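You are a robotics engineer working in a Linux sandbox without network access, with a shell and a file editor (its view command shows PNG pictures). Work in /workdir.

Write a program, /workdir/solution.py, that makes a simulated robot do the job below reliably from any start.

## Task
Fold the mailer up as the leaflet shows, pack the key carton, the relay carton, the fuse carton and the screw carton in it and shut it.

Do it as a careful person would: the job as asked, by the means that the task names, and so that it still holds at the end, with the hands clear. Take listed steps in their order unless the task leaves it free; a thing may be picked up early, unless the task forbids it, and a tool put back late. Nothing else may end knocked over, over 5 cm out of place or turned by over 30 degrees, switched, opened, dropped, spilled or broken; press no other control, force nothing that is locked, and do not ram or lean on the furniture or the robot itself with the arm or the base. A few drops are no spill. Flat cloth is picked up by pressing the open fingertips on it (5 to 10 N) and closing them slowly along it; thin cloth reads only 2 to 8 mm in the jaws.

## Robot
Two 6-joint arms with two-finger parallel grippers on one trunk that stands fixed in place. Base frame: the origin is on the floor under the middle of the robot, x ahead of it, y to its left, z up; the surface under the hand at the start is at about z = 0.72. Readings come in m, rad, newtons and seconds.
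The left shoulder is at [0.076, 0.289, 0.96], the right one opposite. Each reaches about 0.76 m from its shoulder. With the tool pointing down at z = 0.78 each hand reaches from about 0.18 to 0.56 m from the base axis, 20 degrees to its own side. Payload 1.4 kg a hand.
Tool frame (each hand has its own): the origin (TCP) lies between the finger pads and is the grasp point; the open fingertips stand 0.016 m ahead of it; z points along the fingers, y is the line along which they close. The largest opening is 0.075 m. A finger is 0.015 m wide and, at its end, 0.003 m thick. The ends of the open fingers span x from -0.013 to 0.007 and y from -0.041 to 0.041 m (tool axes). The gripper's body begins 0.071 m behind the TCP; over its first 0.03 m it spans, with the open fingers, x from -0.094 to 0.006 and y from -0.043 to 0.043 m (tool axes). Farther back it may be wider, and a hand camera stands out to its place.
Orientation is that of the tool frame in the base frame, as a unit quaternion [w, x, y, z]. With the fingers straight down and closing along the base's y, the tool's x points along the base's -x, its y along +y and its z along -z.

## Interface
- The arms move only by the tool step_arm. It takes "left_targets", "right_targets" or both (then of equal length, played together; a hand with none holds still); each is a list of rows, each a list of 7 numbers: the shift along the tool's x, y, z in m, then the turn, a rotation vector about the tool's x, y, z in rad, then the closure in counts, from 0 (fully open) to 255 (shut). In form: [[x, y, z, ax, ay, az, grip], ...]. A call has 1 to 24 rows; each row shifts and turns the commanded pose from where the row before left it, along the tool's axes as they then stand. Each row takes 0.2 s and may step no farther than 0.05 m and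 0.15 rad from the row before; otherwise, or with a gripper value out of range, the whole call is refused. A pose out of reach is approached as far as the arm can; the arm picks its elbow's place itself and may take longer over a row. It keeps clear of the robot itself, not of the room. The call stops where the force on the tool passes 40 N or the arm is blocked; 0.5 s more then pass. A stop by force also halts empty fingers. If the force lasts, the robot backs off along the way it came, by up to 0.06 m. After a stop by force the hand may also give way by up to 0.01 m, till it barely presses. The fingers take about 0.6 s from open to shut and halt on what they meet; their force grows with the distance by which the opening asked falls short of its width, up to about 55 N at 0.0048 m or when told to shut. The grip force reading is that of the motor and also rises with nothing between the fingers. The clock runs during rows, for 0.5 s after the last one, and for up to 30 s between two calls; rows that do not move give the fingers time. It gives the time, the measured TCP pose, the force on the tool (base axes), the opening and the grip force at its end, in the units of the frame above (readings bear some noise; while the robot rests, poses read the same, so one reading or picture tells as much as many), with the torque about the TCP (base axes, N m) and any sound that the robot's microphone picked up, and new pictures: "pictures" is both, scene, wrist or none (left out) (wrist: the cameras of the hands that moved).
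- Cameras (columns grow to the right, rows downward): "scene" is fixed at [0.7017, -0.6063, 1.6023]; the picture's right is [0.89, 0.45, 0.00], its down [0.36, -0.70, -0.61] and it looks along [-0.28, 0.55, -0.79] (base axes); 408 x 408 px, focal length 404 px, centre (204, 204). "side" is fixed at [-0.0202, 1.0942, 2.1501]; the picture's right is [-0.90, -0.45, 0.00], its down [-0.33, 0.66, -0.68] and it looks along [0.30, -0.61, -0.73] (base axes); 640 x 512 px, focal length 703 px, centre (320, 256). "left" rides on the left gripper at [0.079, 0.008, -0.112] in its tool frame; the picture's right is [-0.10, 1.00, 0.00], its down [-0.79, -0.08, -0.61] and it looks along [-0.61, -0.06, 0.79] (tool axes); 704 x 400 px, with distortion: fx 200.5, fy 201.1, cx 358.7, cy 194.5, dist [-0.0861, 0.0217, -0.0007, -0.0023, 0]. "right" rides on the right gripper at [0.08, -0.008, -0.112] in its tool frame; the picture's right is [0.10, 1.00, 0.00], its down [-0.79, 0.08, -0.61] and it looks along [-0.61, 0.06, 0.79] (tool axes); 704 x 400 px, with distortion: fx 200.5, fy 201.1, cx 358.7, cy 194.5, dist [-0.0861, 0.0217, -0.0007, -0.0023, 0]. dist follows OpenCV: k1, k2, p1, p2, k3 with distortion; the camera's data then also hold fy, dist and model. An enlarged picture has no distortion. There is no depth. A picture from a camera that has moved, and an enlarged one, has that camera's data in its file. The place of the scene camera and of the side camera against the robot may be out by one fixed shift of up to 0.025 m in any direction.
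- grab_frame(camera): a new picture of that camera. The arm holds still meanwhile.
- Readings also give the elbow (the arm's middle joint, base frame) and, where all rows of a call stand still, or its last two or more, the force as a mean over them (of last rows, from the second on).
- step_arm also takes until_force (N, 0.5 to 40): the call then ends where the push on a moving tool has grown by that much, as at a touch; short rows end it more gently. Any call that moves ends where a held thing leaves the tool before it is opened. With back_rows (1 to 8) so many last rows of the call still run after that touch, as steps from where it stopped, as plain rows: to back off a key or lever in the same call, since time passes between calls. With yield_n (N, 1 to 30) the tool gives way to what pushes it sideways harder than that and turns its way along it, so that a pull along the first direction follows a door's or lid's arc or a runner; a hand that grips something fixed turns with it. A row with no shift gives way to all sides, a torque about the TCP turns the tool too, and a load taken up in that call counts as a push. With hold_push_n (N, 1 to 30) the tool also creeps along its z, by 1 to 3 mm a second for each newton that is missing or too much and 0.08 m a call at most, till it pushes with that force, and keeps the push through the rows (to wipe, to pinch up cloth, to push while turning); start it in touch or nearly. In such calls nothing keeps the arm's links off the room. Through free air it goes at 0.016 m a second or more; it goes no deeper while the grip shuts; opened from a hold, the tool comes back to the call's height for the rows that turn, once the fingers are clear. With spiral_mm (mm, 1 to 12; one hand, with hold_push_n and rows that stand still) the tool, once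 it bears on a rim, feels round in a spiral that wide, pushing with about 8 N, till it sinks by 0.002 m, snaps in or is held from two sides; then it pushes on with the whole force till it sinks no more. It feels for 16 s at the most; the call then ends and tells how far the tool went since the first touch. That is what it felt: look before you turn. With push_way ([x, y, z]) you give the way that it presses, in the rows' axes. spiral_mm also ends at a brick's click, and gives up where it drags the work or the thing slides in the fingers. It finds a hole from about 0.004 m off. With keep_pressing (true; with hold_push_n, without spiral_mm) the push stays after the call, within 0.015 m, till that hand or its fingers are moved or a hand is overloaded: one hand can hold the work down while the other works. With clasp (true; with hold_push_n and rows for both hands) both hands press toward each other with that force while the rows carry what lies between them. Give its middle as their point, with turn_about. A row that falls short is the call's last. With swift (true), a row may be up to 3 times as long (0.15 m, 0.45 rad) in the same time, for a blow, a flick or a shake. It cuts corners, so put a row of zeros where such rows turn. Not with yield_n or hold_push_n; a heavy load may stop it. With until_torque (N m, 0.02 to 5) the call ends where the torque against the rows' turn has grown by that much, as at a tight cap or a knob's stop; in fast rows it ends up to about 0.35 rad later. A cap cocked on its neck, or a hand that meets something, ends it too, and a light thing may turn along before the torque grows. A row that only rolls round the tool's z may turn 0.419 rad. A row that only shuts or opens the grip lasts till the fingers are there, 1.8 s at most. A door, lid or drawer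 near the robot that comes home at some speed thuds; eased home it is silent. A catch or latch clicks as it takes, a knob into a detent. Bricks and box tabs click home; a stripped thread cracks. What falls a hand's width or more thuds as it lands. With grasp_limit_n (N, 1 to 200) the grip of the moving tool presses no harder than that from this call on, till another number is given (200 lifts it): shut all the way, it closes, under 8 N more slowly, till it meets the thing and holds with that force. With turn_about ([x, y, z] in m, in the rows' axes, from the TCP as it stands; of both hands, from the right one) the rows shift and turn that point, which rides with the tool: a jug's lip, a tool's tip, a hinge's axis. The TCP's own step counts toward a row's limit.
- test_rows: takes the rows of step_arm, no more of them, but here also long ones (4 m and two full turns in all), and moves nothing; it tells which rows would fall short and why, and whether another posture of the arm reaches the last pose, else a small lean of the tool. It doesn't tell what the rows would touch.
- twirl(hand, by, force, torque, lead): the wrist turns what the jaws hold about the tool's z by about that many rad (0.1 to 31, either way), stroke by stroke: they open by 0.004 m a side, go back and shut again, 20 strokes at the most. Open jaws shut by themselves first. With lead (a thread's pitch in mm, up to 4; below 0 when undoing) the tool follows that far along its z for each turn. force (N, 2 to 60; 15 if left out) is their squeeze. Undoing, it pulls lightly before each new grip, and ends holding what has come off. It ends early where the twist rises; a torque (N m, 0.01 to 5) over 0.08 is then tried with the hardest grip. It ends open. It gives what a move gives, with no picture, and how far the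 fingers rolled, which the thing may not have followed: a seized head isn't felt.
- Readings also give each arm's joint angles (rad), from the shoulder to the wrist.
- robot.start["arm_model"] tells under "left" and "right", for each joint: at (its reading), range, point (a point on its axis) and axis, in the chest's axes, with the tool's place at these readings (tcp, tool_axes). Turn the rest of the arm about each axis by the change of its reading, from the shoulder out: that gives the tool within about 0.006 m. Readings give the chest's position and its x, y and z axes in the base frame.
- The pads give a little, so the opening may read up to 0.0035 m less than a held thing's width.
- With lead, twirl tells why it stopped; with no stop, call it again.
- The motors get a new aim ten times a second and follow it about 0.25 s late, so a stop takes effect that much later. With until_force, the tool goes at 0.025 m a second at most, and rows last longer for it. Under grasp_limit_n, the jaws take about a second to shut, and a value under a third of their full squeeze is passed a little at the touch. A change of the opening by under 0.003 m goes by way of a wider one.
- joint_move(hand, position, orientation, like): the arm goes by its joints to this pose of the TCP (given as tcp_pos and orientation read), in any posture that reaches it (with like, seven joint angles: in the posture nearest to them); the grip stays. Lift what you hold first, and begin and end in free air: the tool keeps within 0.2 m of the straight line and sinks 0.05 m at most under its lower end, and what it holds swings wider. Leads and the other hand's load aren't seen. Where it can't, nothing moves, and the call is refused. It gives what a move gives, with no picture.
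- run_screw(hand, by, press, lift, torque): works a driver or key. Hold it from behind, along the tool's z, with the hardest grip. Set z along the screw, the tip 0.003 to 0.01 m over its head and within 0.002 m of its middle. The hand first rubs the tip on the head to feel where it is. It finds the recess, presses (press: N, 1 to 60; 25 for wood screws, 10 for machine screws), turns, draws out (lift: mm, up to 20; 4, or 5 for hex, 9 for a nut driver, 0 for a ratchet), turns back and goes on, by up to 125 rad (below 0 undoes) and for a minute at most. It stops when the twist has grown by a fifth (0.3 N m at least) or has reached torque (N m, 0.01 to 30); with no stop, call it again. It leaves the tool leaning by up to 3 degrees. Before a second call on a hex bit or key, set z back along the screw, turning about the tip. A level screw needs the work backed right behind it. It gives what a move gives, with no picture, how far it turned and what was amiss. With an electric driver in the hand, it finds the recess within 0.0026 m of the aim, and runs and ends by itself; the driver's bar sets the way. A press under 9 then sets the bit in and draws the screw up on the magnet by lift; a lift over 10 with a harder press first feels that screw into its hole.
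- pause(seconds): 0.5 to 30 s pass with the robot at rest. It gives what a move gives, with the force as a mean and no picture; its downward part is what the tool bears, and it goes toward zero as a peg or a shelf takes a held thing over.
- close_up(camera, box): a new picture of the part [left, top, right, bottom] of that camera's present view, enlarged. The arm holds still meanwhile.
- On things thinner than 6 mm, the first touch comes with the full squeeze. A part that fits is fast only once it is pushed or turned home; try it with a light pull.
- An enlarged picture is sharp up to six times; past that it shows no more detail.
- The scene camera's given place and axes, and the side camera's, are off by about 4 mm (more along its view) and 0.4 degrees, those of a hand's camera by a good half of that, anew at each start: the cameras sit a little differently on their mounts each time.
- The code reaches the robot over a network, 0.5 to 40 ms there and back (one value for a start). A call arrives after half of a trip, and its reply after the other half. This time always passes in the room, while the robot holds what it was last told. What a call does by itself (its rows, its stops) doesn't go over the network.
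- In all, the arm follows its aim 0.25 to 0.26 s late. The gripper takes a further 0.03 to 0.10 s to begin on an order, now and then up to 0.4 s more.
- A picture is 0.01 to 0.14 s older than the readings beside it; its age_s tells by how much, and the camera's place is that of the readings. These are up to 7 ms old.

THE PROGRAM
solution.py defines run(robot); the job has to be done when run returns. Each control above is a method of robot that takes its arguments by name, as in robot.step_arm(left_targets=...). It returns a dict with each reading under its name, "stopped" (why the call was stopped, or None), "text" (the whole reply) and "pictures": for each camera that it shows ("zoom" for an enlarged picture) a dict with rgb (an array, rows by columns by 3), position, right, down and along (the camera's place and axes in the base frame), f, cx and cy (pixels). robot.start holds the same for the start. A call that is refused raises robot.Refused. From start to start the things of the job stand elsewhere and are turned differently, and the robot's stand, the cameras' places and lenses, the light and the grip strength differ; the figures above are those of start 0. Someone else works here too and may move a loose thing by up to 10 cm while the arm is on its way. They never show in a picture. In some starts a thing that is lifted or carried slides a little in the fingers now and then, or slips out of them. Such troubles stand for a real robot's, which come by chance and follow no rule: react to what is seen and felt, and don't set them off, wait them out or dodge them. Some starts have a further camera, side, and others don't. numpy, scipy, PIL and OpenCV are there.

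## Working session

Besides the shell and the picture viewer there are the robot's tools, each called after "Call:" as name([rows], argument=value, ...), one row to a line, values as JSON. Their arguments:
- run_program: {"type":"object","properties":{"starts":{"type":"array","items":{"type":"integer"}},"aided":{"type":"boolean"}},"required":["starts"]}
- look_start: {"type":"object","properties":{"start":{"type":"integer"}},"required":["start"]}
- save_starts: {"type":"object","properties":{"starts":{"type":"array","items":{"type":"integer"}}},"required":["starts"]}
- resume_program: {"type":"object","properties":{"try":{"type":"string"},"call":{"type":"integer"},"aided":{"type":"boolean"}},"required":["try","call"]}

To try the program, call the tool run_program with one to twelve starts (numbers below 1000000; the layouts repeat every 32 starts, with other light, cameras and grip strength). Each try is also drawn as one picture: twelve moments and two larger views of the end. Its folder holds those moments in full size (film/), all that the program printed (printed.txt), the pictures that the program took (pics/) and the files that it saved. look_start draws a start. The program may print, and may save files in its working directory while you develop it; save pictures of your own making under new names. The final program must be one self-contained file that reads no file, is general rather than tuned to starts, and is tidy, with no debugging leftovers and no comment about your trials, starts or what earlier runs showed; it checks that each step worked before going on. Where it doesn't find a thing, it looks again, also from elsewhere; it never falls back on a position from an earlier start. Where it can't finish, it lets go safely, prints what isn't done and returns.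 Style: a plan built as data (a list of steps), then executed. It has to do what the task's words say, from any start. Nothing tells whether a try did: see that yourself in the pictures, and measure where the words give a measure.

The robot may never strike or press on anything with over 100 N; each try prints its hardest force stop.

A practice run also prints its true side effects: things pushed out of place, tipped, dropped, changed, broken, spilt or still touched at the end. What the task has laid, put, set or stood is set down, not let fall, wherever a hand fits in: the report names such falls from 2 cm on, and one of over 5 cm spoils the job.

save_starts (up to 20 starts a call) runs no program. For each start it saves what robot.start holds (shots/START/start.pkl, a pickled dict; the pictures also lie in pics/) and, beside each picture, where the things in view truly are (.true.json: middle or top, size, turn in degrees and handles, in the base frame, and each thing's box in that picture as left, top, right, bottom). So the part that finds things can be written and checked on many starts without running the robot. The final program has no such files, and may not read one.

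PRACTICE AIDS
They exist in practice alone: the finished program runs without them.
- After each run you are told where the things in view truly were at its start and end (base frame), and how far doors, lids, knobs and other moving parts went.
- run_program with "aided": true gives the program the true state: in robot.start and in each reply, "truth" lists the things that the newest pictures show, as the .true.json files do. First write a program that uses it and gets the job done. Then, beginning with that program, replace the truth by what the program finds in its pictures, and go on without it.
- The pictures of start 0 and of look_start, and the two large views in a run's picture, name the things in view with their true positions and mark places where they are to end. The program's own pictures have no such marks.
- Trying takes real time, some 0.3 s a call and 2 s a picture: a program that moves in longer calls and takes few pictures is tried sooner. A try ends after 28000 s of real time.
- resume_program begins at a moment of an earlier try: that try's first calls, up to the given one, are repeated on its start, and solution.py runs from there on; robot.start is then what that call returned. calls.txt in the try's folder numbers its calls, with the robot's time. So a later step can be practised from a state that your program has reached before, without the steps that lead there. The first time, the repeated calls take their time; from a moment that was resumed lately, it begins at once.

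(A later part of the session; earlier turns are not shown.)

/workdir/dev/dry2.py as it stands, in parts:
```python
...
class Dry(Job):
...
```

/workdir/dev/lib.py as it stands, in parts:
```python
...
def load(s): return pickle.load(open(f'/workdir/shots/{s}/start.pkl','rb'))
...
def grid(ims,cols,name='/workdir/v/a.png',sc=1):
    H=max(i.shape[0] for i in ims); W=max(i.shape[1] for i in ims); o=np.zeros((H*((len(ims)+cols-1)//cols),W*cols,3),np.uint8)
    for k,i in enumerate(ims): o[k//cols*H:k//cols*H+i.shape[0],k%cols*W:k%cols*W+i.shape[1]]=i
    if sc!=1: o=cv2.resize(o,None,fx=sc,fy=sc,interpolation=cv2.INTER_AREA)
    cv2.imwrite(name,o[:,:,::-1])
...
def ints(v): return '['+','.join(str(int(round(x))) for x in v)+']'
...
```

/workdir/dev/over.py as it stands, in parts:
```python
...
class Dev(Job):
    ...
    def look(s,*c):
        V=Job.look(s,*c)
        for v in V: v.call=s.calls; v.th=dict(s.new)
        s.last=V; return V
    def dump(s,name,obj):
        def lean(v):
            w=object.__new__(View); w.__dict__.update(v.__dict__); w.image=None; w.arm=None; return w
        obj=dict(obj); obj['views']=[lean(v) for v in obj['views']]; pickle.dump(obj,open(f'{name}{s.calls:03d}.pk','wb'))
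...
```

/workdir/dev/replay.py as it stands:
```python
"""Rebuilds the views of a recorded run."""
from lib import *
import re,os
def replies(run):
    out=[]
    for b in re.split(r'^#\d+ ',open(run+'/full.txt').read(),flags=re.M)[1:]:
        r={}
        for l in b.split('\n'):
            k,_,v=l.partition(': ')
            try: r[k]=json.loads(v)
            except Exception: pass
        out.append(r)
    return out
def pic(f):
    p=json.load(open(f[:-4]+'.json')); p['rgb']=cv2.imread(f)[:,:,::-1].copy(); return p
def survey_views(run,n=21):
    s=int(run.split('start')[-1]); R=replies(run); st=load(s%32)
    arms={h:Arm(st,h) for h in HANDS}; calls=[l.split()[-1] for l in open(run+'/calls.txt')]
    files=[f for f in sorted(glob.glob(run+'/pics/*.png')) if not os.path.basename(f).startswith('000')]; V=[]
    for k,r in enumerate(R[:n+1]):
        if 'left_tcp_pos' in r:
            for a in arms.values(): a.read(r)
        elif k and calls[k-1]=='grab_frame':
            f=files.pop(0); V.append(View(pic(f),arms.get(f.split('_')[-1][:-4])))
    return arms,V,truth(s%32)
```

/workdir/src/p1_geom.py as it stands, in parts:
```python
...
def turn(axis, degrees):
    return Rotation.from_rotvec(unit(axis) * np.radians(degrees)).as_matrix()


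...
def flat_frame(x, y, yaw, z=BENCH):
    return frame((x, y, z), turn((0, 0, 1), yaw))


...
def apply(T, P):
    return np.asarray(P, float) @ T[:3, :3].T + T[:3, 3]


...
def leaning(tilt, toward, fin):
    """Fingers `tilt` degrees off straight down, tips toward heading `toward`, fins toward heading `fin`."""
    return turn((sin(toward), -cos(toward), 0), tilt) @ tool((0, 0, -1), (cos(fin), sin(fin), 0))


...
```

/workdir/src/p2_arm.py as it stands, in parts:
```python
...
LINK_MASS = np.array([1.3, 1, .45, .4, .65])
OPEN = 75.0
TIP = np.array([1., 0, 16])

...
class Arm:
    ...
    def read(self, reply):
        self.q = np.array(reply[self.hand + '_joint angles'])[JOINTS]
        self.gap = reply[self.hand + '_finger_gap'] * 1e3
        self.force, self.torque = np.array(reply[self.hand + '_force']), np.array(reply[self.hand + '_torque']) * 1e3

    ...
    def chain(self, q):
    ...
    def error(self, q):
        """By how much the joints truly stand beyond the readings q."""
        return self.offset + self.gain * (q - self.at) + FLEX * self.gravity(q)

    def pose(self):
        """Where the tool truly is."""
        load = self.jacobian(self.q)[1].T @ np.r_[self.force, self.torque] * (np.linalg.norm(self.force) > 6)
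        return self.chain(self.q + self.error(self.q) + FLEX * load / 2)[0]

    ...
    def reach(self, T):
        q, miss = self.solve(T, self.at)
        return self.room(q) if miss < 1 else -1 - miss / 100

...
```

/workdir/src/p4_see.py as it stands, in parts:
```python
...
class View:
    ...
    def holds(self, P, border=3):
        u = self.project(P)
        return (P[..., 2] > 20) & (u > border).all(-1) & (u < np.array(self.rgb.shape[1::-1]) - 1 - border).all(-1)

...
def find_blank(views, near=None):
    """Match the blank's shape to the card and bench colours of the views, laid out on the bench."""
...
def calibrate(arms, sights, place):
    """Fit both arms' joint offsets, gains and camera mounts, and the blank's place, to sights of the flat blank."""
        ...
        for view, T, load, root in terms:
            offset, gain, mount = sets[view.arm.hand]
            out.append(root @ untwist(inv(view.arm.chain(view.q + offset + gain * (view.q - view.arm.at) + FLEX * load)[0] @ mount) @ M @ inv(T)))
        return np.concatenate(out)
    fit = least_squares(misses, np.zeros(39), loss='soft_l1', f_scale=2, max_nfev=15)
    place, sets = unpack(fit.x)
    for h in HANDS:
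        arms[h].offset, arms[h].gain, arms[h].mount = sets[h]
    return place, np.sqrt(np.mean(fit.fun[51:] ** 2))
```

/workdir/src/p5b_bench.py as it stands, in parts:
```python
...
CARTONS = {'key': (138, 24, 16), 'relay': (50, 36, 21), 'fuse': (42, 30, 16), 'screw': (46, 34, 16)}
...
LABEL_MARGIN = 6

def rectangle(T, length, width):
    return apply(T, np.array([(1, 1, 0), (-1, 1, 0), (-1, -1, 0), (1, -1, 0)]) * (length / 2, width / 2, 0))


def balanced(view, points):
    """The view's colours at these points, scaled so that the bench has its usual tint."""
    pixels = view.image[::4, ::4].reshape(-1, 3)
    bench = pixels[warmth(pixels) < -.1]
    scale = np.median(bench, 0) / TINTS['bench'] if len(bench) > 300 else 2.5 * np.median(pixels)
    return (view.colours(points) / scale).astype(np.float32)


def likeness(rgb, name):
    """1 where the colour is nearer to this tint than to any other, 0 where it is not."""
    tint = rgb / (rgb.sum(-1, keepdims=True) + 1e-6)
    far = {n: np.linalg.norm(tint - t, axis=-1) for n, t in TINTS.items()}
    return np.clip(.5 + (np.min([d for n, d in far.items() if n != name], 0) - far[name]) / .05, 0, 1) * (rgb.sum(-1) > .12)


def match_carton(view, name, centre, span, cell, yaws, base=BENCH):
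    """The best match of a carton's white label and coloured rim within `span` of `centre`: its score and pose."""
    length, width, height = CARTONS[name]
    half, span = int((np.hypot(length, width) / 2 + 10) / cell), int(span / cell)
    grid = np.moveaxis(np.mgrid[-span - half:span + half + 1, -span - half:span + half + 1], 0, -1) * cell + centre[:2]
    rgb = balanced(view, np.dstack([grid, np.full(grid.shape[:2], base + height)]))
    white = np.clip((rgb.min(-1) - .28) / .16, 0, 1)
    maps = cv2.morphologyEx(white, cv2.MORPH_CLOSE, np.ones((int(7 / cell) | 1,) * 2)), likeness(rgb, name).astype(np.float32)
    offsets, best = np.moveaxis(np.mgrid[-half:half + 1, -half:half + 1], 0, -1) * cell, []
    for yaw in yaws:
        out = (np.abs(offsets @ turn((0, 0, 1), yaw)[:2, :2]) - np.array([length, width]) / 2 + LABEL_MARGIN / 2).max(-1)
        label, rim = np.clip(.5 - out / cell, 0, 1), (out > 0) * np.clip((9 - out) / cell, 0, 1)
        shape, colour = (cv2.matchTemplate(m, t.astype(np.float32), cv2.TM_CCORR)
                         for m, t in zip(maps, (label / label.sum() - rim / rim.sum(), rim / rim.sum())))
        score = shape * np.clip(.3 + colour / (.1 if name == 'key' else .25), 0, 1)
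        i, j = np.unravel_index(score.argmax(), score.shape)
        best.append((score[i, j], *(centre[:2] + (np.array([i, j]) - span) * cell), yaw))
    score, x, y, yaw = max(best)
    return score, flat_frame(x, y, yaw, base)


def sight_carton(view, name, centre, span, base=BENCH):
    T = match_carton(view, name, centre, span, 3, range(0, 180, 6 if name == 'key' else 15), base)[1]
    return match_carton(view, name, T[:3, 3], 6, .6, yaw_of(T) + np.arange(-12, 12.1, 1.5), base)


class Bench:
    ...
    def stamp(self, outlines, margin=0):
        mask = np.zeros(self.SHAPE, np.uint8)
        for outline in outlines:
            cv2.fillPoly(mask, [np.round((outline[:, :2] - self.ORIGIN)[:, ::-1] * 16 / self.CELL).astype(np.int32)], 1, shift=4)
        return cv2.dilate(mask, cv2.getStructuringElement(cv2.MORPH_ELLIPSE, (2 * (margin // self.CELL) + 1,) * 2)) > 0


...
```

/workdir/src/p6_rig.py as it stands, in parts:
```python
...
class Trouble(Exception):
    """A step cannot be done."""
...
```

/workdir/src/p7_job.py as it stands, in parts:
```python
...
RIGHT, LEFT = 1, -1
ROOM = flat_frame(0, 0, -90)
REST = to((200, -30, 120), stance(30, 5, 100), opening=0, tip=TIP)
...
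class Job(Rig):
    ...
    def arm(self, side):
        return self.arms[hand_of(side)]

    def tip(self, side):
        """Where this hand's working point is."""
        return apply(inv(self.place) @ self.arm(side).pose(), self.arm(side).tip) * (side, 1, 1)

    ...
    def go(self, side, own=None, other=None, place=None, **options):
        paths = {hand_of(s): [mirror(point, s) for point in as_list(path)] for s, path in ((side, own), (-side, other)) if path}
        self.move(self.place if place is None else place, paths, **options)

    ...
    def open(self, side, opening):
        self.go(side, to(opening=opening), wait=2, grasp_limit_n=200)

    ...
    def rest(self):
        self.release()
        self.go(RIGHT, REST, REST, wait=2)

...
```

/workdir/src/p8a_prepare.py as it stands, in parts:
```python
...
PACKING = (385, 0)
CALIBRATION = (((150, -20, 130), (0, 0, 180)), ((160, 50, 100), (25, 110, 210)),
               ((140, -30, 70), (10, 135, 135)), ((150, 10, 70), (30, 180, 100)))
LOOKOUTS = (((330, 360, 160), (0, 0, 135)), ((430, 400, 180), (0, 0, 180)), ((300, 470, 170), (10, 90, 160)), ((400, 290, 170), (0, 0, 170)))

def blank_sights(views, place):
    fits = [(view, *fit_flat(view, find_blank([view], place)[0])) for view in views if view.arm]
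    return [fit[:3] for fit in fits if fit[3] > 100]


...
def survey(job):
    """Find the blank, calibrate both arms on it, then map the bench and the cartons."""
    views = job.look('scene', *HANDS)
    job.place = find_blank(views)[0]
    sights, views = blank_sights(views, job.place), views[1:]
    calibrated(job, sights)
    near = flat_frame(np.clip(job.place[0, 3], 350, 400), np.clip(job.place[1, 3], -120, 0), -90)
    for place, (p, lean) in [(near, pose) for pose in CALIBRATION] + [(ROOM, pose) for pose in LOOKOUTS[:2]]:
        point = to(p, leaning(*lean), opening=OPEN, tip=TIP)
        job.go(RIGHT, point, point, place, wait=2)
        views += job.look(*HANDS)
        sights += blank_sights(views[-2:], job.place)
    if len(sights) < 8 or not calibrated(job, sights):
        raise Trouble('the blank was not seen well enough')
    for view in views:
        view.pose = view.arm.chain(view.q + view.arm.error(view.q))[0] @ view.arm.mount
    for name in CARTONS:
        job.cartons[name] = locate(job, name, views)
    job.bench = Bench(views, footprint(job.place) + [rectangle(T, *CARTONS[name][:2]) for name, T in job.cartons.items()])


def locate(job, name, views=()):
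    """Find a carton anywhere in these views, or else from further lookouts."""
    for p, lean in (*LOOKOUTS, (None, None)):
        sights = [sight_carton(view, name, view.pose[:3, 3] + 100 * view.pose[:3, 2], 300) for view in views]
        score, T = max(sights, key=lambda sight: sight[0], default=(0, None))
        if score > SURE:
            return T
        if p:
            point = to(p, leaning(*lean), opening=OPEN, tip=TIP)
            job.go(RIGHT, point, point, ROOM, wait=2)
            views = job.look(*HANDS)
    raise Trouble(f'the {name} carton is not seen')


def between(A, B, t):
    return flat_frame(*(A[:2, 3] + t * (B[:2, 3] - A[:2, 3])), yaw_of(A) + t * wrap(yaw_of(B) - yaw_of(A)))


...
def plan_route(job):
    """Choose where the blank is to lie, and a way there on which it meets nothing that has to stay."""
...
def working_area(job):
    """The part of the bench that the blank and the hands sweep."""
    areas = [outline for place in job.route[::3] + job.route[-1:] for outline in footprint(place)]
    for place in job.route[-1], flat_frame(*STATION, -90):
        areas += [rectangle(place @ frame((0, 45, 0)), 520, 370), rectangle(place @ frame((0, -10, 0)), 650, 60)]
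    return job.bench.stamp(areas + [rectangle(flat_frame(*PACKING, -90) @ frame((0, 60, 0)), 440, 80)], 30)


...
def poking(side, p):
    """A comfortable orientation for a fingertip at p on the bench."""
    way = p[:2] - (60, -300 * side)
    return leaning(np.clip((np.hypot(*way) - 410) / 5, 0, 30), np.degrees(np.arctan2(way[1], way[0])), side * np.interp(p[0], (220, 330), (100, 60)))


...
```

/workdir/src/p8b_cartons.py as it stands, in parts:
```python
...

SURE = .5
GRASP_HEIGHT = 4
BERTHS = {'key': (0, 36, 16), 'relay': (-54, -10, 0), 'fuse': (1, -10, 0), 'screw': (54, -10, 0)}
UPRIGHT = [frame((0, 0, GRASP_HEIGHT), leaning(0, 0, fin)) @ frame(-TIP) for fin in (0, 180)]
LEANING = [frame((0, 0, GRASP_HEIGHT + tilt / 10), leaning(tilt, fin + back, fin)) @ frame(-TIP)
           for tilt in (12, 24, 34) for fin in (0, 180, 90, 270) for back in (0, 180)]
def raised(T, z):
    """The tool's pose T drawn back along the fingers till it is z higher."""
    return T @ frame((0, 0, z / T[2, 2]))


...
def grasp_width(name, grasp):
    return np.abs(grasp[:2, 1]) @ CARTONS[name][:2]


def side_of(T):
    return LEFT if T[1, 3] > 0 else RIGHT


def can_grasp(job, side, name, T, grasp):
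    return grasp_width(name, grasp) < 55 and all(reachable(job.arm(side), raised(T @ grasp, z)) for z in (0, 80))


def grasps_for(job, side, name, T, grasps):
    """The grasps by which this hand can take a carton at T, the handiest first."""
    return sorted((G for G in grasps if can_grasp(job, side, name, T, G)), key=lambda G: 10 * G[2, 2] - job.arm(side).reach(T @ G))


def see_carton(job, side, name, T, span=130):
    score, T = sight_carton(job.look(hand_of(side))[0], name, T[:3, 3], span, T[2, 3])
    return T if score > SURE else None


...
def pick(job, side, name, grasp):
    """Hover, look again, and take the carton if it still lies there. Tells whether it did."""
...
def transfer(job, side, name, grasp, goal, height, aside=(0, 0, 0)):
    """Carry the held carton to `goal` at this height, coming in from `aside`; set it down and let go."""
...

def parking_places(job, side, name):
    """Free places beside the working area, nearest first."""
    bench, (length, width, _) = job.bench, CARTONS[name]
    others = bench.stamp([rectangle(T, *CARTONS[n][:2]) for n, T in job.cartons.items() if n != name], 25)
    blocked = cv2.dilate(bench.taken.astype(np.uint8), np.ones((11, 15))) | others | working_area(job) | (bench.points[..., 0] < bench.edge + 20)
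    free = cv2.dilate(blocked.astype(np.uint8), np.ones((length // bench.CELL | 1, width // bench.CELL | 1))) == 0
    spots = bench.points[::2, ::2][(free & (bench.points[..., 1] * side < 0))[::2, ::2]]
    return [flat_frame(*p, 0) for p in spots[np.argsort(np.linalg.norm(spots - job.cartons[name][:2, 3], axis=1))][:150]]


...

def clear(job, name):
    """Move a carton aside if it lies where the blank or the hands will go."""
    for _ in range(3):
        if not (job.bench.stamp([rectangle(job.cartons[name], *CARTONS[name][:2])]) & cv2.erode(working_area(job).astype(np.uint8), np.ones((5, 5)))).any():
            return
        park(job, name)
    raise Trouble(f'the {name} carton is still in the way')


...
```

```bash
cd /workdir; python3 - <<'E'
p='/workdir/src/p8a_prepare.py'; s=open(p).read()
s=s.replace('''    return [fit[:3] for fit in fits if fit[3] > 100]
''','''    return [(view, T, info) for view, T, info, found in fits
            if found > 100 and abs((view.pose @ T)[2, 3] - BENCH) < 40 and (view.pose @ T)[2, 2] > cos(7)]
''')
s=s.replace("((160, 50, 100), (25, 110, 210))","((160, 50, 100), (25, 110, 195))")
open(p,'w').write(s)
p='/workdir/src/p4_see.py'; s=open(p).read()
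s=s.replace("return place, np.sqrt(np.mean(fit.fun[51:] ** 2))","return place, np.median(np.sqrt(np.mean(fit.fun[51:].reshape(-1, 6) ** 2, 1)))")
open(p,'w').write(s.rstrip()+'\n')
E
cat > dev/t21.py <<'E'
from replay import *
def surveyed(run):
    f=f'/workdir/v/{os.path.basename(run)}.pk'
    if os.path.exists(f): return pickle.load(open(f,'rb'))
    arms,V,th=survey_views(run); P=find_blank(V[:3])[0]; S=blank_sights(V[:3],P); P,e=calibrate(arms,S,P)
    def fresh():
        for v in V[1:]: v.pose=v.arm.chain(v.q+v.arm.error(v.q))[0]@v.arm.mount
    fresh(); S+=blank_sights(V[3:],P); P,e=calibrate(arms,S,P); fresh(); print(run,len(S),round(e,2))
    pickle.dump((V,P,th),open(f,'wb')); return V,P,th
RUNS=[f'/workdir/runs/074_start{s}' for s in (33,38,39,44,47,50,58)]
def true_carton(th,P,k):
    m=th['mailer']; G=P@inv(flat_frame(*np.array(m['centre'][:2])*1e3,m['yaw'])); t=th[k+' carton']
    return G@flat_frame(*np.array(t['centre'][:2])*1e3,t['yaw'])
if __name__=='__main__':
    ims=[]
    for r in RUNS:
        V,P,th=surveyed(r)
        for k in CARTONS:
            T=true_carton(th,P,k); o=[]
            for v in V[1:]:
                sc,F=sight_carton(v,k,v.pose[:3,3]+100*v.pose[:3,2],300); ok=np.linalg.norm(F[:2,3]-T[:2,3])<25
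                o.append((sc,ok,v))
            print(r[-2:],k[0],' '.join(f"{'*' if ok else '!'}{sc*100:.0f}" for sc,ok,_ in o if ok or sc>.25))
            best=min((v for v in V[1:] if v.holds(apply(inv(v.pose),T[:3,3]),25)),key=lambda v:np.linalg.norm(v.pose[:3,3]-T[:3,3]),default=V[0])
            g=np.moveaxis(np.mgrid[-50:50:.5,-80:80:.5],0,-1)[...,::-1]; rgb=balanced(best,apply(T,np.dstack([g,np.full(g.shape[:2],CARTONS[k][2])]))); ims.append(np.clip(rgb*330,0,255).astype(np.uint8))
    grid(ims,4,sc=.8)
E
cd dev; python3 t21.py
```

```text
/workdir/runs/074_start33 13 1.39
33 k *90 !25 *73 *50
33 r *91 !27 *54 *74 *90 !27 *90 !27
33 f *24 *57 *40 *73 *44 *21
33 s !27 !26 !25 *86 !26 *91 !26 *56 !25 *32
/workdir/runs/074_start38 12 0.73
38 k *93 *37 *51 *38
38 r *90 !26 *73 !25 *91 *90 *91 !27 *90 !27
38 f *24 *37 !26 !26 *26 *24
38 s !27 *27 !28 *27 *89 !25 *87 *43 *32
/workdir/runs/074_start39 13 0.94
39 k *73 *46 *43 *88 *63 *75
39 r *90 !27 !26 *90 !27 !70 !27
39 f *56 !30 !31 *26
39 s !25 *27 *10 *45 *91 !25 *26 !26 *40
/workdir/runs/074_start44 13 0.89
44 k *83 !39 *43 *90 *89 *79 *51
44 r *90 !27 *92 *57 *84 !26 !59 !26
44 f *39 *49 !29 *78 !27 *41
44 s *43 *9 *86 *88 *72 *51
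/workdir/runs/074_start47 14 1.19
47 k *57 !33 *88 !49 *78 *28
47 r *90 !25 !26 *89 *92 !27 *92
47 f *84 *44
47 s !49 *87 *57 *72 !26 *61 !26
/workdir/runs/074_start50 13 1.2
50 k *82 *20 *83 *79
50 r *91 !27 *81 *92 *91 *91 *72 !73 !27
50 f *38 !26 *43
50 s !26 *46 !26 *46
/workdir/runs/074_start58 14 1.06
58 k *81 *88 *63
58 r *91 !26 *91 *33 *92 !26 *91 !26
58 f *36 *28 *29 *92 *70 *34 *37
58 s *74 !26 *67 *34 *48 *62
```

View /workdir/v/a.png

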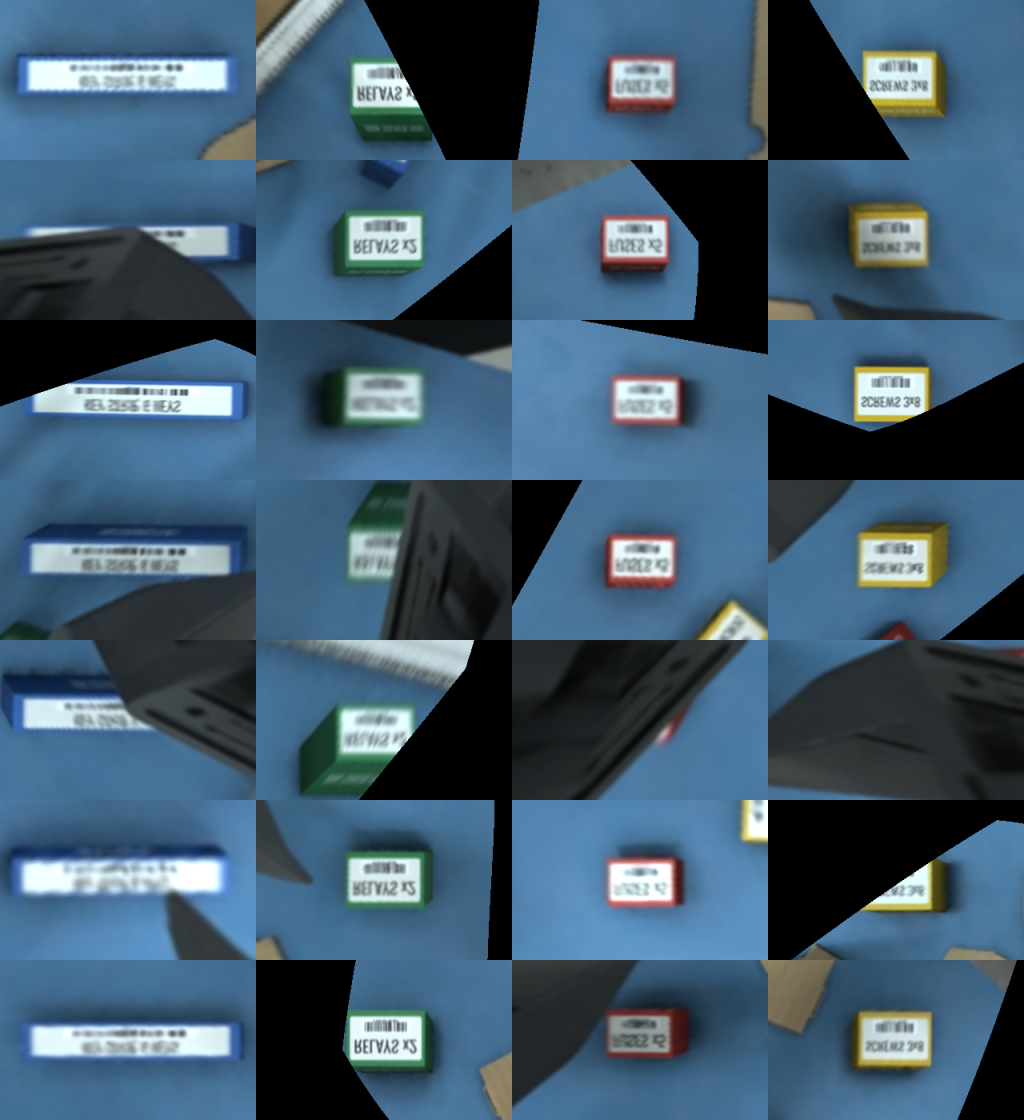

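```bash
cd /workdir; python3 - <<'E'
p='/workdir/src/p5b_bench.py'; s=open(p).read()
a=s.index("TINTS = "); b=s.index("def rectangle")
s=s[:a]+"BENCH_TINT = (.21, .34, .45)\nLABEL_SHARE = .87\n\n\n"+s[b:]
s=s.replace("TINTS['bench']","BENCH_TINT")
a=s.index("def likeness"); b=s.index("def match_carton")
s=s[:a]+'''def likeness(rgb, name):
    """From 0 to 1: how much the colours look like those of a carton, of its label or of the bench."""
    r, g, b = np.moveaxis(rgb / (rgb.sum(-1, keepdims=True) + .05), -1, 0)
    excess = {'key': (b - g - 1.3 * abs(g - r)) / .03, 'relay': (g - np.maximum(r, b)) / .06,
              'fuse': (r - g - 1.3 * np.maximum(g - b, 0)) / .05, 'screw': (g - b - 1.3 * abs(r - g)) / .04,
              'label': np.minimum((rgb.min(-1) - .17) / .08, (rgb.min(-1) / (rgb.max(-1) + .01) - .62) / .16),
              'bench': 1 + (.05 - np.hypot(r - BENCH_TINT[0], b - BENCH_TINT[2] + .02)) / .06}[name]
    return np.clip(excess - .15, 0, 1).astype(np.float32)


'''+s[b:]
s=s.replace('''    white = np.clip((rgb.min(-1) - .28) / .16, 0, 1)
    maps = cv2.morphologyEx(white, cv2.MORPH_CLOSE, np.ones((int(7 / cell) | 1,) * 2)), likeness(rgb, name).astype(np.float32)
''','''    maps = cv2.morphologyEx(likeness(rgb, 'label'), cv2.MORPH_CLOSE, np.ones((int(7 / cell) | 1,) * 2)), likeness(rgb, name)
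''')
s=s.replace("- np.array([length, width]) / 2 + LABEL_MARGIN / 2)","- np.array([length, width]) / 2 * LABEL_SHARE)")
s=s.replace("np.clip(.3 + colour / (.1 if name == 'key' else .25), 0, 1)","np.clip(.2 + colour / .25, 0, 1)")
open(p,'w').write(s)
E
cd dev; python3 t21.py
```

```text
33 k *79 *54 *24
33 r *85 !63 *70 *84 !27 *84 !27
33 f *68 *82 *84 *81 *79 *71
33 s !51 *70 !32 !40 !48 !48 !49 *88 !53 *89 !65 *74 !70 *68
38 k *72 *18 *42 *31
38 r *86 !37 *62 *86 *85 *86 *85 !25
38 f *65 *86 !34 *63 *70
38 s !44 *60 !43 *76 !36 *80 !39 *81 !53 *81 !39 *72 !39 *73
39 k *32 *37 *24 *71 !76 *78
39 r *84 !27 !58 *85 !69 !28
39 f *78 !33 !34 *72
39 s !42 *61 !54 !38 !48 *85 !56 !47 !56 *79 !49 *70 !45 *61
44 k *73 *27 *29 *81 *80 *74 !48
44 r *85 !30 !46 *87 *60 *86 !26 !57 !27
44 f !29 *77 *57 !34 *83 !35 *71
44 s !34 *76 !45 !44 !41 !39 !47 *88 !41 *87 *70 !30 *79
47 k *47 *78 *48 *32 *12
47 r *86 !36 !41 *83 *87 !26 *85
47 f *80 !29 *67
47 s !53 !50 !43 *83 !38 *85 !44 *71 !61 !49 !43 *76 !47 !36
50 k *34 *14 *83 *81
50 r *86 !26 *80 *86 *85 *85 *74 !67 !30
50 f *79 !33 !42 *77
50 s !42 *60 !53 !53 !53 !50 !58 !41 !56 !42 !47 !52 !39 *78
58 k *82 *81 *47
58 r *86 !28 *86 !49 *32 *85 !26 *86
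58 f *79 *62 *84 *86 *84 !29 *82 *72
58 s !34 *82 !32 !40 !34 *85 !43 !41 !46 !43 !53 *82 !54 *81
```

```bash
cd /workdir/dev; cat > t22.py <<'E'
from t21 import *
F=[]
for r in RUNS:
    V,P,th=surveyed(r)
    for k in CARTONS:
        T=true_carton(th,P,k); b=0
        for v in V[1:]:
            sc,G=sight_carton(v,k,v.pose[:3,3]+100*v.pose[:3,2],300)
            if np.linalg.norm(G[:2,3]-T[:2,3])>25: F.append((sc,k,v,G))
            else: b=max(b,sc)
        print(k[0],round(b,2),end=' ')
F.sort(key=lambda f:-f[0]); ims=[]
for sc,k,v,G in F[:12]:
    g=np.moveaxis(np.mgrid[-50:50:.5,-80:80:.5],0,-1)[...,::-1]; rgb=balanced(v,apply(G,np.dstack([g,np.full(g.shape[:2],CARTONS[k][2])]))); im=np.clip(rgb*330,0,255).astype(np.uint8).copy()
    cv2.putText(im,f'{k} {sc:.2f}',(3,16),0,.6,(255,255,0),2); ims.append(im)
grid(ims,4,sc=.6)
E
python3 t22.py
```

```text
k 0.79 r 0.85 f 0.84 s 0.89 k 0.72 r 0.86 f 0.86 s 0.81 k 0.78 r 0.85 f 0.78 s 0.85 k 0.81 r 0.87 f 0.83 s 0.88 k 0.78 r 0.87 f 0.8 s 0.85 k 0.83 r 0.86 f 0.79 s 0.78 k 0.82 r 0.86 f 0.86 s 0.85 
```

View /workdir/v/a.png

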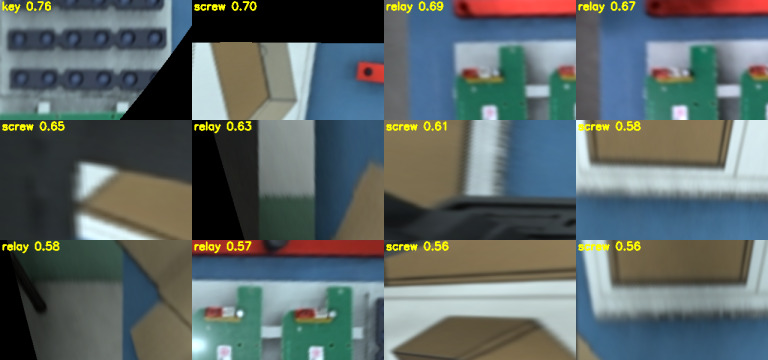

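```bash
cd /workdir; python3 - <<'E'
p='/workdir/src/p5b_bench.py'; s=open(p).read()
s=s.replace("'screw': (g - b - 1.3 * abs(r - g)) / .04","'screw': (g - b - 1.7 * abs(r - g)) / .03")
a=s.index("        out = (np.abs(offsets"); b=s.index("        i, j = np.unravel_index(score.argmax(), score.shape)\n        best.append((score[i, j], *(centre[:2]")
s=s[:a]+'''        local = offsets @ turn((0, 0, 1), yaw)[:2, :2]
        beyond = np.concatenate([local, -local], -1) - np.array([length, width] * 2) / 2 * LABEL_SHARE
        out = beyond.max(-1)
        label, rim = np.clip(.5 - out / cell, 0, 1), (out > 0) * np.clip((8 - out) / cell, 0, 1)
        sides = [mean(colour, rim * (beyond[..., k] == out)) for k in range(4)]
        score = (mean(white, label) - mean(white, rim)) * np.mean(np.clip(np.array(sides) / .12, .2, 1), 0)
'''+s[b:]
s=s.replace("    maps = cv2.morph","    white, colour = cv2.morph")
s=s.replace('''    length, width, height = CARTONS[name]
    half,''','''    def mean(image, weights):
        return cv2.matchTemplate(image, (weights / weights.sum()).astype(np.float32), cv2.TM_CCORR)
    length, width, height = CARTONS[name]
    half,''')
open(p,'w').write(s)
E
cd dev; time python3 t22.py
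```

```text
k 0.66 r 0.7 f 0.82 s 0.84 k 0.5 r 0.85 f 0.81 s 0.78 k 0.82 r 0.72 f 0.69 s 0.78 k 0.65 r 0.68 f 0.79 s 0.79 k 0.6 r 0.67 f 0.66 s 0.79 k 0.81 r 0.85 f 0.75 s 0.7 k 0.66 r 0.85 f 0.83 s 0.81 
real	2m5.439s
user	2m3.164s
sys	0m1.769s
```

View /workdir/v/a.png

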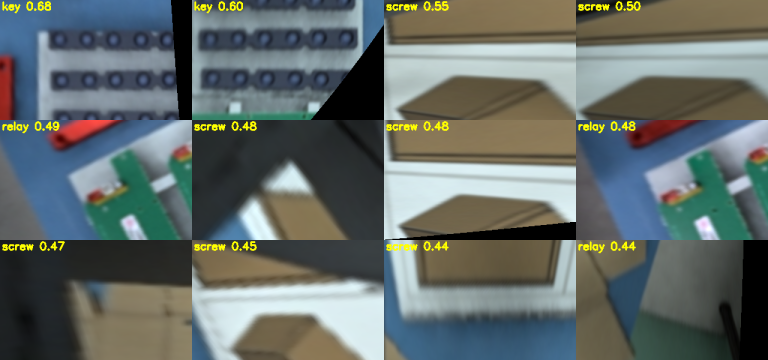

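```bash
cd /workdir; python3 - <<'E'
p='/workdir/src/p5b_bench.py'; s=open(p).read()
a=s.index("        local = offsets"); b=s.index("        i, j = np.unravel_index(score.argmax(), score.shape)\n        best.append((score[i, j], *(centre[:2]")
s=s[:a]+'''        out = (np.abs(offsets @ turn((0, 0, 1), yaw)[:2, :2]) - np.array([length, width]) / 2 * LABEL_SHARE).max(-1)
        label, rim, around = np.clip(.5 - out / cell, 0, 1), (out > 0) * np.clip((8 - out) / cell, 0, 1), (out > 8) & (out < 20)
        score = (mean(white, label) - mean(white, rim)) * np.clip(.2 + mean(colour, rim) / .22, 0, 1)
        score *= np.clip(mean(bare, around) / .4, .3, 1) if base == BENCH else 1
'''+s[b:]
s=s.replace("    white, colour = cv2.morphologyEx(likeness(rgb, 'label'), cv2.MORPH_CLOSE, np.ones((int(7 / cell) | 1,) * 2)), likeness(rgb, name)",
"    white, colour, bare = (likeness(rgb, kind) for kind in ('label', name, 'bench'))\n    white = cv2.morphologyEx(white, cv2.MORPH_CLOSE, np.ones((int(7 / cell) | 1,) * 2))")
s=s.replace("int((np.hypot(length, width) / 2 + 10) / cell)","int((np.hypot(length, width) / 2 + 20) / cell)")
open(p,'w').write(s)
E
cd dev; time python3 t22.py
```

```text
k 0.81 r 0.84 f 0.82 s 0.88 k 0.82 r 0.85 f 0.84 s 0.79 k 0.82 r 0.84 f 0.75 s 0.82 k 0.81 r 0.87 f 0.81 s 0.86 k 0.78 r 0.86 f 0.77 s 0.83 k 0.83 r 0.85 f 0.76 s 0.75 k 0.82 r 0.85 f 0.84 s 0.83 
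real	1m53.619s
user	1m51.720s
sys	0m1.754s
```

View /workdir/v/a.png

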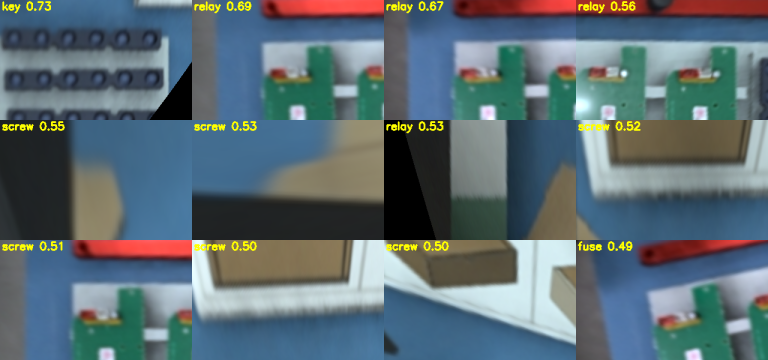

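```bash
cd /workdir; python3 - <<'E'
p='/workdir/src/p5b_bench.py'; s=open(p).read()
s=s.replace("        score = (mean(white, label) - mean(white, rim)) * np.clip(.2 + mean(colour, rim) / .22, 0, 1)\n        score *= np.clip(mean(bare, around) / .4, .3, 1) if base == BENCH else 1\n",
"        score = correlate(white, label - rim - around * (base == BENCH)) * np.clip(.2 + correlate(colour, rim) / .22, 0, 1)\n")
s=s.replace("        label, rim, around = np.clip(.5 - out / cell, 0, 1), (out > 0) * np.clip((8 - out) / cell, 0, 1), (out > 8) & (out < 20)\n",
"        label, rim, around = (mask / mask.sum() for mask in (np.clip(.5 - out / cell, 0, 1), (out > 0) & (out < 8), (out > 8) & (out < 20)))\n")
s=s.replace('''    def mean(image, weights):
        return cv2.matchTemplate(image, (weights / weights.sum()).astype(np.float32), cv2.TM_CCORR)
''','')
s=s.replace("def match_carton",'''def correlate(image, weights):
    return cv2.matchTemplate(image, weights.astype(np.float32), cv2.TM_CCORR)


def match_carton''')
s=s.replace("    white, colour, bare = (likeness(rgb, kind) for kind in ('label', name, 'bench'))\n    white = cv2.morphologyEx(white, cv2.MORPH_CLOSE, np.ones((int(7 / cell) | 1,) * 2))",
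"    white, colour = cv2.morphologyEx(likeness(rgb, 'label'), cv2.MORPH_CLOSE, np.ones((int(7 / cell) | 1,) * 2)), likeness(rgb, name)")
s=s.replace("- .62) / .16)","- .68) / .12)")
open(p,'w').write(s)
E
cd dev; time python3 t22.py
```

```text
k 0.79 r 0.82 f 0.84 s 0.89 k 0.81 r 0.85 f 0.85 s 0.82 k 0.8 r 0.83 f 0.78 s 0.84 k 0.78 r 0.84 f 0.83 s 0.87 k 0.74 r 0.84 f 0.83 s 0.85 k 0.77 r 0.85 f 0.78 s 0.78 k 0.77 r 0.85 f 0.85 s 0.84 
real	1m14.327s
user	1m12.204s
sys	0m1.438s
```

View /workdir/v/a.png

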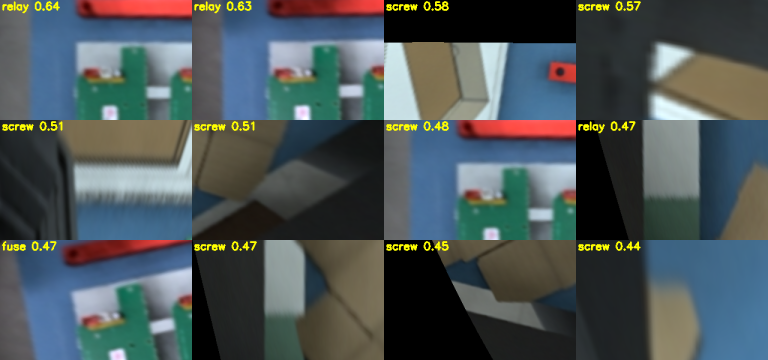

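```bash
cd /workdir; python3 - <<'E'
p='/workdir/src/p8a_prepare.py'; s=open(p).read()
s=s.replace("""    near = flat_frame(np.clip(job.place[0, 3], 350, 400), np.clip(job.place[1, 3], -120, 0), -90)
    for place, (p, lean) in [(near, pose) for pose in CALIBRATION]""","""    for place, (p, lean) in [(job.near(), pose) for pose in CALIBRATION]""")
a=s.index("def locate"); b=s.index("def between")
s=s[:a]+'''def locate(job, name, views=()):
    """Find a carton anywhere in these views, or else from further lookouts."""
    sights = [(LIKELY, None)]
    for lookout in (*LOOKOUTS, None):
        sights += [sight_carton(view, name, view.pose[:3, 3] + 100 * view.pose[:3, 2], 300) for view in views]
        score, T = max(sights, key=lambda sight: sight[0])
        if score > SURE or lookout is None:
            break
        views = look_from(job, ROOM, *lookout)
    if T is None:
        raise Trouble(f'the {name} carton is not seen')
    return T


'''+s[b:]
s=s.replace('''        point = to(p, leaning(*lean), opening=OPEN, tip=TIP)
        job.go(RIGHT, point, point, place, wait=2)
        views += job.look(*HANDS)
''','''        views += look_from(job, place, p, lean)
''')
s=s.replace('''def blank_sights''','''def look_from(job, place, p, lean):
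    point = to(p, leaning(*lean), opening=OPEN, tip=TIP)
    job.go(RIGHT, point, point, place, wait=2)
    return job.look(*HANDS)


def blank_sights''')
open(p,'w').write(s)
p='/workdir/src/p7_job.py'; s=open(p).read()
s=s.replace('''    def tip(self, side):''','''    def near(self):
        """The place nearest to the mailer's round which both hands move freely."""
        return flat_frame(np.clip(self.place[0, 3], 360, 420), np.clip(self.place[1, 3], -120, 0), -90)

    def tip(self, side):''')
s=s.replace("        self.go(RIGHT, REST, REST, wait=2)","        self.go(RIGHT, REST, REST, self.near(), wait=2)")
open(p,'w').write(s)
p='/workdir/src/p8b_cartons.py'; s=open(p).read()
s=s.replace("SURE = .5\n","").replace("score > SURE","score > LIKELY")
open(p,'w').write(s)
p='/workdir/src/p5b_bench.py'; s=open(p).read()
s=s.replace("LABEL_SHARE = .87\n","LABEL_SHARE = .87\nLIKELY, SURE = .55, .7\n")
open(p,'w').write(s)
E
cat > dev/t23.py <<'E'
from dry2 import *
for n,name in ((12,'relay'),(15,'fuse'),(29,'screw'),(10,'relay'),(21,'relay')):
    j=Dry(n); plan_route(j); T=j.cartons[name]; side=side_of(T); G=grasps_for(j,side,name,T,UPRIGHT+LEANING); S=parking_places(j,side,name)
    print(n,name,ints(T[:2,3]),'edge',j.bench.edge,len(G),len(S),[ints(s[:2,3]) for s in S[:150:30]],sum(can_grasp(j,side,name,s,UPRIGHT[0]) for s in S),[round(np.degrees(np.arccos(-g[2,2]))) for g in G])
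    print('  ',[(round(np.degrees(np.arccos(-g[2,2]))),round(j.arm(side).reach(T@g),2),round(j.arm(side).reach(raised(T@g,80)),2),round(grasp_width(name,g))) for g in LEANING[8:]])
E
cd dev; python3 t23.py
```

```text
12 relay [604,156] edge 317.5 2 150 ['[600,240]', '[670,230]', '[710,130]', '[710,100]', '[560,280]'] 4 [24, 34]
   [(24, np.float64(-1.32), np.float64(-1.4), 36), (24, np.float64(-1.32), np.float64(-1.37), 36), (24, np.float64(-1.23), np.float64(-1.3), 36), (24, np.float64(-1.41), np.float64(-1.61), 36), (24, np.float64(0.57), np.float64(0.8), 50), (24, np.float64(-2.46), np.float64(-2.81), 50), (24, np.float64(-1.77), np.float64(-2.1), 50), (24, np.float64(-1.02), np.float64(-1.01), 50), (34, np.float64(-1.39), np.float64(-1.5), 36), (34, np.float64(-1.37), np.float64(-1.37), 36), (34, np.float64(-1.27), np.float64(-1.38), 36), (34, np.float64(-1.57), np.float64(-1.76), 36), (34, np.float64(0.94), np.float64(1.23), 50), (34, np.float64(-2.82), np.float64(-3.27), 50), (34, np.float64(-2.05), np.float64(-2.61), 50), (34, np.float64(-1.02), np.float64(-1.01), 50)]
15 fuse [618,-274] edge 225.75 4 150 ['[680,-270]', '[700,-310]', '[620,-380]', '[610,-390]', '[570,-390]'] 0 [24, 24, 34, 34]
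   [(24, np.float64(-1.51), np.float64(-1.85), 30), (24, np.float64(-0.04), np.float64(0.03), 30), (24, np.float64(0.32), np.float64(0.43), 30), (24, np.float64(-2.07), np.float64(-2.29), 30), (24, np.float64(0.46), np.float64(0.62), 42), (24, np.float64(-2.12), np.float64(-2.39), 42), (24, np.float64(-1.5), np.float64(-1.97), 42), (24, np.float64(-0.3), np.float64(-0.24), 42), (34, np.float64(-1.6), np.float64(-2.22), 30), (34, np.float64(-0.04), np.float64(0.08), 30), (34, np.float64(0.62), np.float64(0.75), 30), (34, np.float64(-2.31), np.float64(-2.61), 30), (34, np.float64(0.78), np.float64(0.98), 42), (34, np.float64(-1.92), np.float64(-2.96), 42), (34, np.float64(-1.86), np.float64(-2.31), 42), (34, np.float64(-0.31), np.float64(-0.21), 42)]
29 screw [231,-270] edge 162.5 4 150 ['[210,-550]', '[460,-580]', '[530,-570]', '[570,-570]', '[610,-560]'] 6 [24, 24, 34, 34]
   [(24, np.float64(0.11), np.float64(0.24), 34), (24, np.float64(0.83), np.float64(0.54), 34), (24, np.float64(-0.53), np.float64(-0.61), 34), (24, np.float64(0.01), np.float64(0.15), 34), (24, np.float64(-0.38), np.float64(-0.49), 46), (24, np.float64(0.12), np.float64(0.25), 46), (24, np.float64(0.15), np.float64(0.29), 46), (24, np.float64(0.78), np.float64(0.58), 46), (34, np.float64(0.02), np.float64(0.2), 34), (34, np.float64(0.72), np.float64(0.34), 34), (34, np.float64(-0.64), np.float64(-0.73), 34), (34, np.float64(0.06), np.float64(0.22), 34), (34, np.float64(-0.52), np.float64(-0.64), 46), (34, np.float64(0.18), np.float64(0.34), 46), (34, np.float64(0.09), np.float64(0.28), 46), (34, np.float64(0.78), np.float64(0.39), 46)]
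10 relay [602,263] edge 267.5 4 150 ['[600,260]', '[580,240]', '[550,250]', '[530,280]', '[550,340]'] 26 [24, 24, 34, 34]
   [(24, np.float64(0.52), np.float64(0.6), 36), (24, np.float64(-1.95), np.float64(-2.17), 36), (24, np.float64(-1.46), np.float64(-1.73), 36), (24, np.float64(-0.04), np.float64(0.03), 36), (24, np.float64(0.62), np.float64(0.76), 50), (24, np.float64(-1.95), np.float64(-2.44), 50), (24, np.float64(-1.48), np.float64(-1.84), 50), (24, np.float64(-0.29), np.float64(-0.23), 50), (34, np.float64(0.76), np.float64(0.84), 36), (34, np.float64(-2.2), np.float64(-2.45), 36), (34, np.float64(-1.67), np.float64(-2.08), 36), (34, np.float64(-0.03), np.float64(0.09), 36), (34, np.float64(0.9), np.float64(1.06), 50), (34, np.float64(-2.34), np.float64(-2.86), 50), (34, np.float64(-1.8), np.float64(-1.92), 50), (34, np.float64(-0.3), np.float64(-0.19), 50)]
21 relay [599,249] edge 272.5 7 150 ['[600,250]', '[580,280]', '[640,300]', '[610,350]', '[640,380]'] 1 [12, 24, 24, 24, 34, 34, 34]
   [(24, np.float64(0.26), np.float64(0.17), 36), (24, np.float64(-1.6), np.float64(-1.77), 36), (24, np.float64(-1.3), np.float64(-1.49), 36), (24, np.float64(0.37), np.float64(0.37), 36), (24, np.float64(-1.6), np.float64(-1.94), 50), (24, np.float64(-0.7), np.float64(-0.67), 50), (24, np.float64(0.74), np.float64(0.92), 50), (24, np.float64(-1.95), np.float64(-2.57), 50), (34, np.float64(0.4), np.float64(0.31), 36), (34, np.float64(-1.78), np.float64(-2.02), 36), (34, np.float64(-1.45), np.float64(-1.74), 36), (34, np.float64(0.41), np.float64(0.35), 36), (34, np.float64(-1.62), np.float64(-2.39), 50), (34, np.float64(-0.72), np.float64(-0.66), 50), (34, np.float64(1.05), np.float64(1.29), 50), (34, np.float64(-2.36), np.float64(-3.07), 50)]
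```

```bash
cd /workdir; python3 - <<'E'
p='/workdir/src/p8b_cartons.py'; s=open(p).read()
a=s.index("def parking_places"); b=s.index("def clear")
s=s[:a]+'''def parking_places(job, name):
    """Free places beside the working area from which the carton is easy to take, nearest first."""
    bench, size = job.bench, CARTONS[name][:2]
    others = bench.stamp([rectangle(T, *CARTONS[n][:2]) for n, T in job.cartons.items() if n != name], 30)
    blocked = cv2.dilate(bench.taken.astype(np.uint8), np.ones((11, 13))) | others | working_area(job) | (bench.points[..., 0] < bench.edge + 20)
    spots = bench.points[::4, ::4][blocked[::4, ::4] == 0]
    spots = spots[(spots[:, 0] > 215) & (np.linalg.norm(np.abs(spots) - SHOULDER, axis=1) < 480)]
    for p in spots[np.argsort(np.linalg.norm(spots - job.cartons[name][:2, 3], axis=1))]:
        for T in (flat_frame(*p, yaw) for yaw in (0, 90, 45, 135)):
            if not (bench.stamp([rectangle(T, *size)]) & blocked).any() and grasps_for(job, side_of(T), name, T, UPRIGHT):
                yield from (T, T @ flat_frame(0, 0, 180, 0))


def park(job, name):
    """Move a carton to where it is out of the way and easy to take."""
    for _ in range(4):
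        T = job.cartons[name]
        grasps = [(side, G) for side in (side_of(T), -side_of(T)) for G in grasps_for(job, side, name, T, UPRIGHT + LEANING)[:3]]
        side, grasp, goal = next(((side, G, goal) for goal in parking_places(job, name) for side, G in grasps
                                  if can_grasp(job, side, name, goal, G)), (None,) * 3)
        if grasp is None:
            raise Trouble(f'the {name} carton cannot be moved aside')
        if pick(job, side, name, grasp):
            transfer(job, side, name, grasp, goal, 32)
            seen = see_carton(job, side, name, goal)
            job.cartons[name] = locate(job, name) if seen is None else seen
            return
    raise Trouble(f'the {name} carton keeps moving')


'''+s[b:]
open(p,'w').write(s)
p='/workdir/src/p2_arm.py'; s=open(p).read()
s=s.replace("OPEN = 75.0\n","SHOULDER = np.array([60, 300])                            # the left arm's upright axis\nOPEN = 75.0\n")
open(p,'w').write(s)
p='/workdir/src/p8a_prepare.py'; s=open(p).read()
s=s.replace("p[:2] - (60, -300 * side)","p[:2] - SHOULDER * (1, -side)")
open(p,'w').write(s)
E
cd dev; cat t19.py; time python3 dry2.py 8 "list(range(32))"
```

```text
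from dry2 import *
for n in eval(sys.argv[1]):
    j=Dry(n); plan_route(j); print(n,len(j.route),[ints([*T[:2,3],yaw_of(T)]) for T in j.route[::12]])
    f=lib.slide_along
    def g(job,cage,route): print('  ',cage,len(route),ints([*route[-1][:2,3],yaw_of(route[-1])]),[ints(nook_point(route[k],c)[:2]) for c in cage for k in(0,-1)]); f(job,cage,route)
    lib.slide_along=g
    try: slide(j)
    except Trouble as e: print(e)
    lib.slide_along=f; print('  ',sorted(j.worst)[:2])
0 edge222 st[395,-70] k[300,280] t=105 cpu1
1 edge118 st[395,-70] r[480,280] f[500,-380] s[440,-440] [slide the blank to the working place: the blank is not at the working place] t=79 cpu2
2 edge172 st[395,-70] f[520,-380] s[220,-380] t=122 cpu2
3 edge268 st[406,-70] r[420,320] f[480,-380] s[500,-460] t=137 cpu2
4 edge262 st[400,-70] k[420,320] r[520,260] f[520,-380] t=130 cpu2
5 edge168 st[395,-70] f[380,-460] s[480,-380] t=131 cpu3
6 edge308 st[395,-70] k[520,320] r[440,300] f[480,-380] s[440,-460] t=158 cpu3
7 edge158 st[395,-110] k[400,300] r[220,260] 3:0.08,lP,pick:56 s[300,-440] t=144 cpu2
8 edge228 st[395,-150] k[380,300] r[280,360] f[300,-460] s[480,-460] t=154 cpu3
9 edge268 st[406,-70] f[320,-440] s[480,-400] t=129 cpu2
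10 edge268 st[406,-70] f[520,-380] s[380,-460] t=121 cpu2
11 edge158 st[395,-70] k[440,300] s[480,-380] t=119 cpu2
12 edge318 st[396,-70] k[500,280] r[380,320] t=127 cpu2
13 edge222 st[395,-70] k[420,300] f[480,-380] t=120 cpu2
14 edge222 st[395,-70] k[460,300] f[520,-380] t=126 cpu2
15 edge226 st[395,-70] k[500,280] f[520,-380] s[460,-440] t=137 cpu2
16 edge178 st[395,-70] k[440,300] f[220,-380] s[300,-400] t=132 cpu2
17 edge182 st[395,-70] f[360,-460] s[480,-380] t=122 cpu2
18 edge122 st[395,-110] k[380,300] r[260,260] s[300,-480] t=145 cpu2
19 edge178 st[395,-70] k[500,280] r[300,260] s[480,-380] t=139 cpu2
20 edge262 st[400,-70] k[500,280] r[380,320] s[500,-460] t=135 cpu2
21 edge272 st[410,-70] k[480,300] s[520,-380] t=121 cpu2
22 edge178 st[395,-80] k[320,320] r[480,280] f[300,-400] s[480,-400] t=162 cpu3
23 edge212 st[395,-70] k[440,300] r[300,260] t=128 cpu2
24 edge222 st[395,-80] f[260,-400] s[320,-460] t=124 cpu2
25 edge222 st[395,-70] f[300,-380] s[500,-380] t=121 cpu2
26 edge218 st[395,-70] f[480,-380] s[300,-400] 6:-3.91,r,slide:157 7:-3.91,r,fold_front:60 t=133 cpu2
27 edge282 st[390,-70] k[480,300] r[360,320] f[340,-460] s[520,-380] t=150 cpu3
28 edge166 st[395,-70] k[260,260] 2:0.06,lP,transfer:76 r[520,260] f[480,-380] s[320,-440] t=162 cpu3
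29 edge162 st[395,-70] k[360,300] r[220,260] f[300,240] s[240,-580] t=165 cpu3
30 edge162 st[395,-80] f[400,-460] s[260,-400] 5:0.07,rP,pick:56 t=132 cpu2
31 edge178 st[395,-70] k[260,260] r[440,300] f[220,-380] t=143 cpu2
real	0m38.439s
user	1m12.270s
sys	0m0.330s
```

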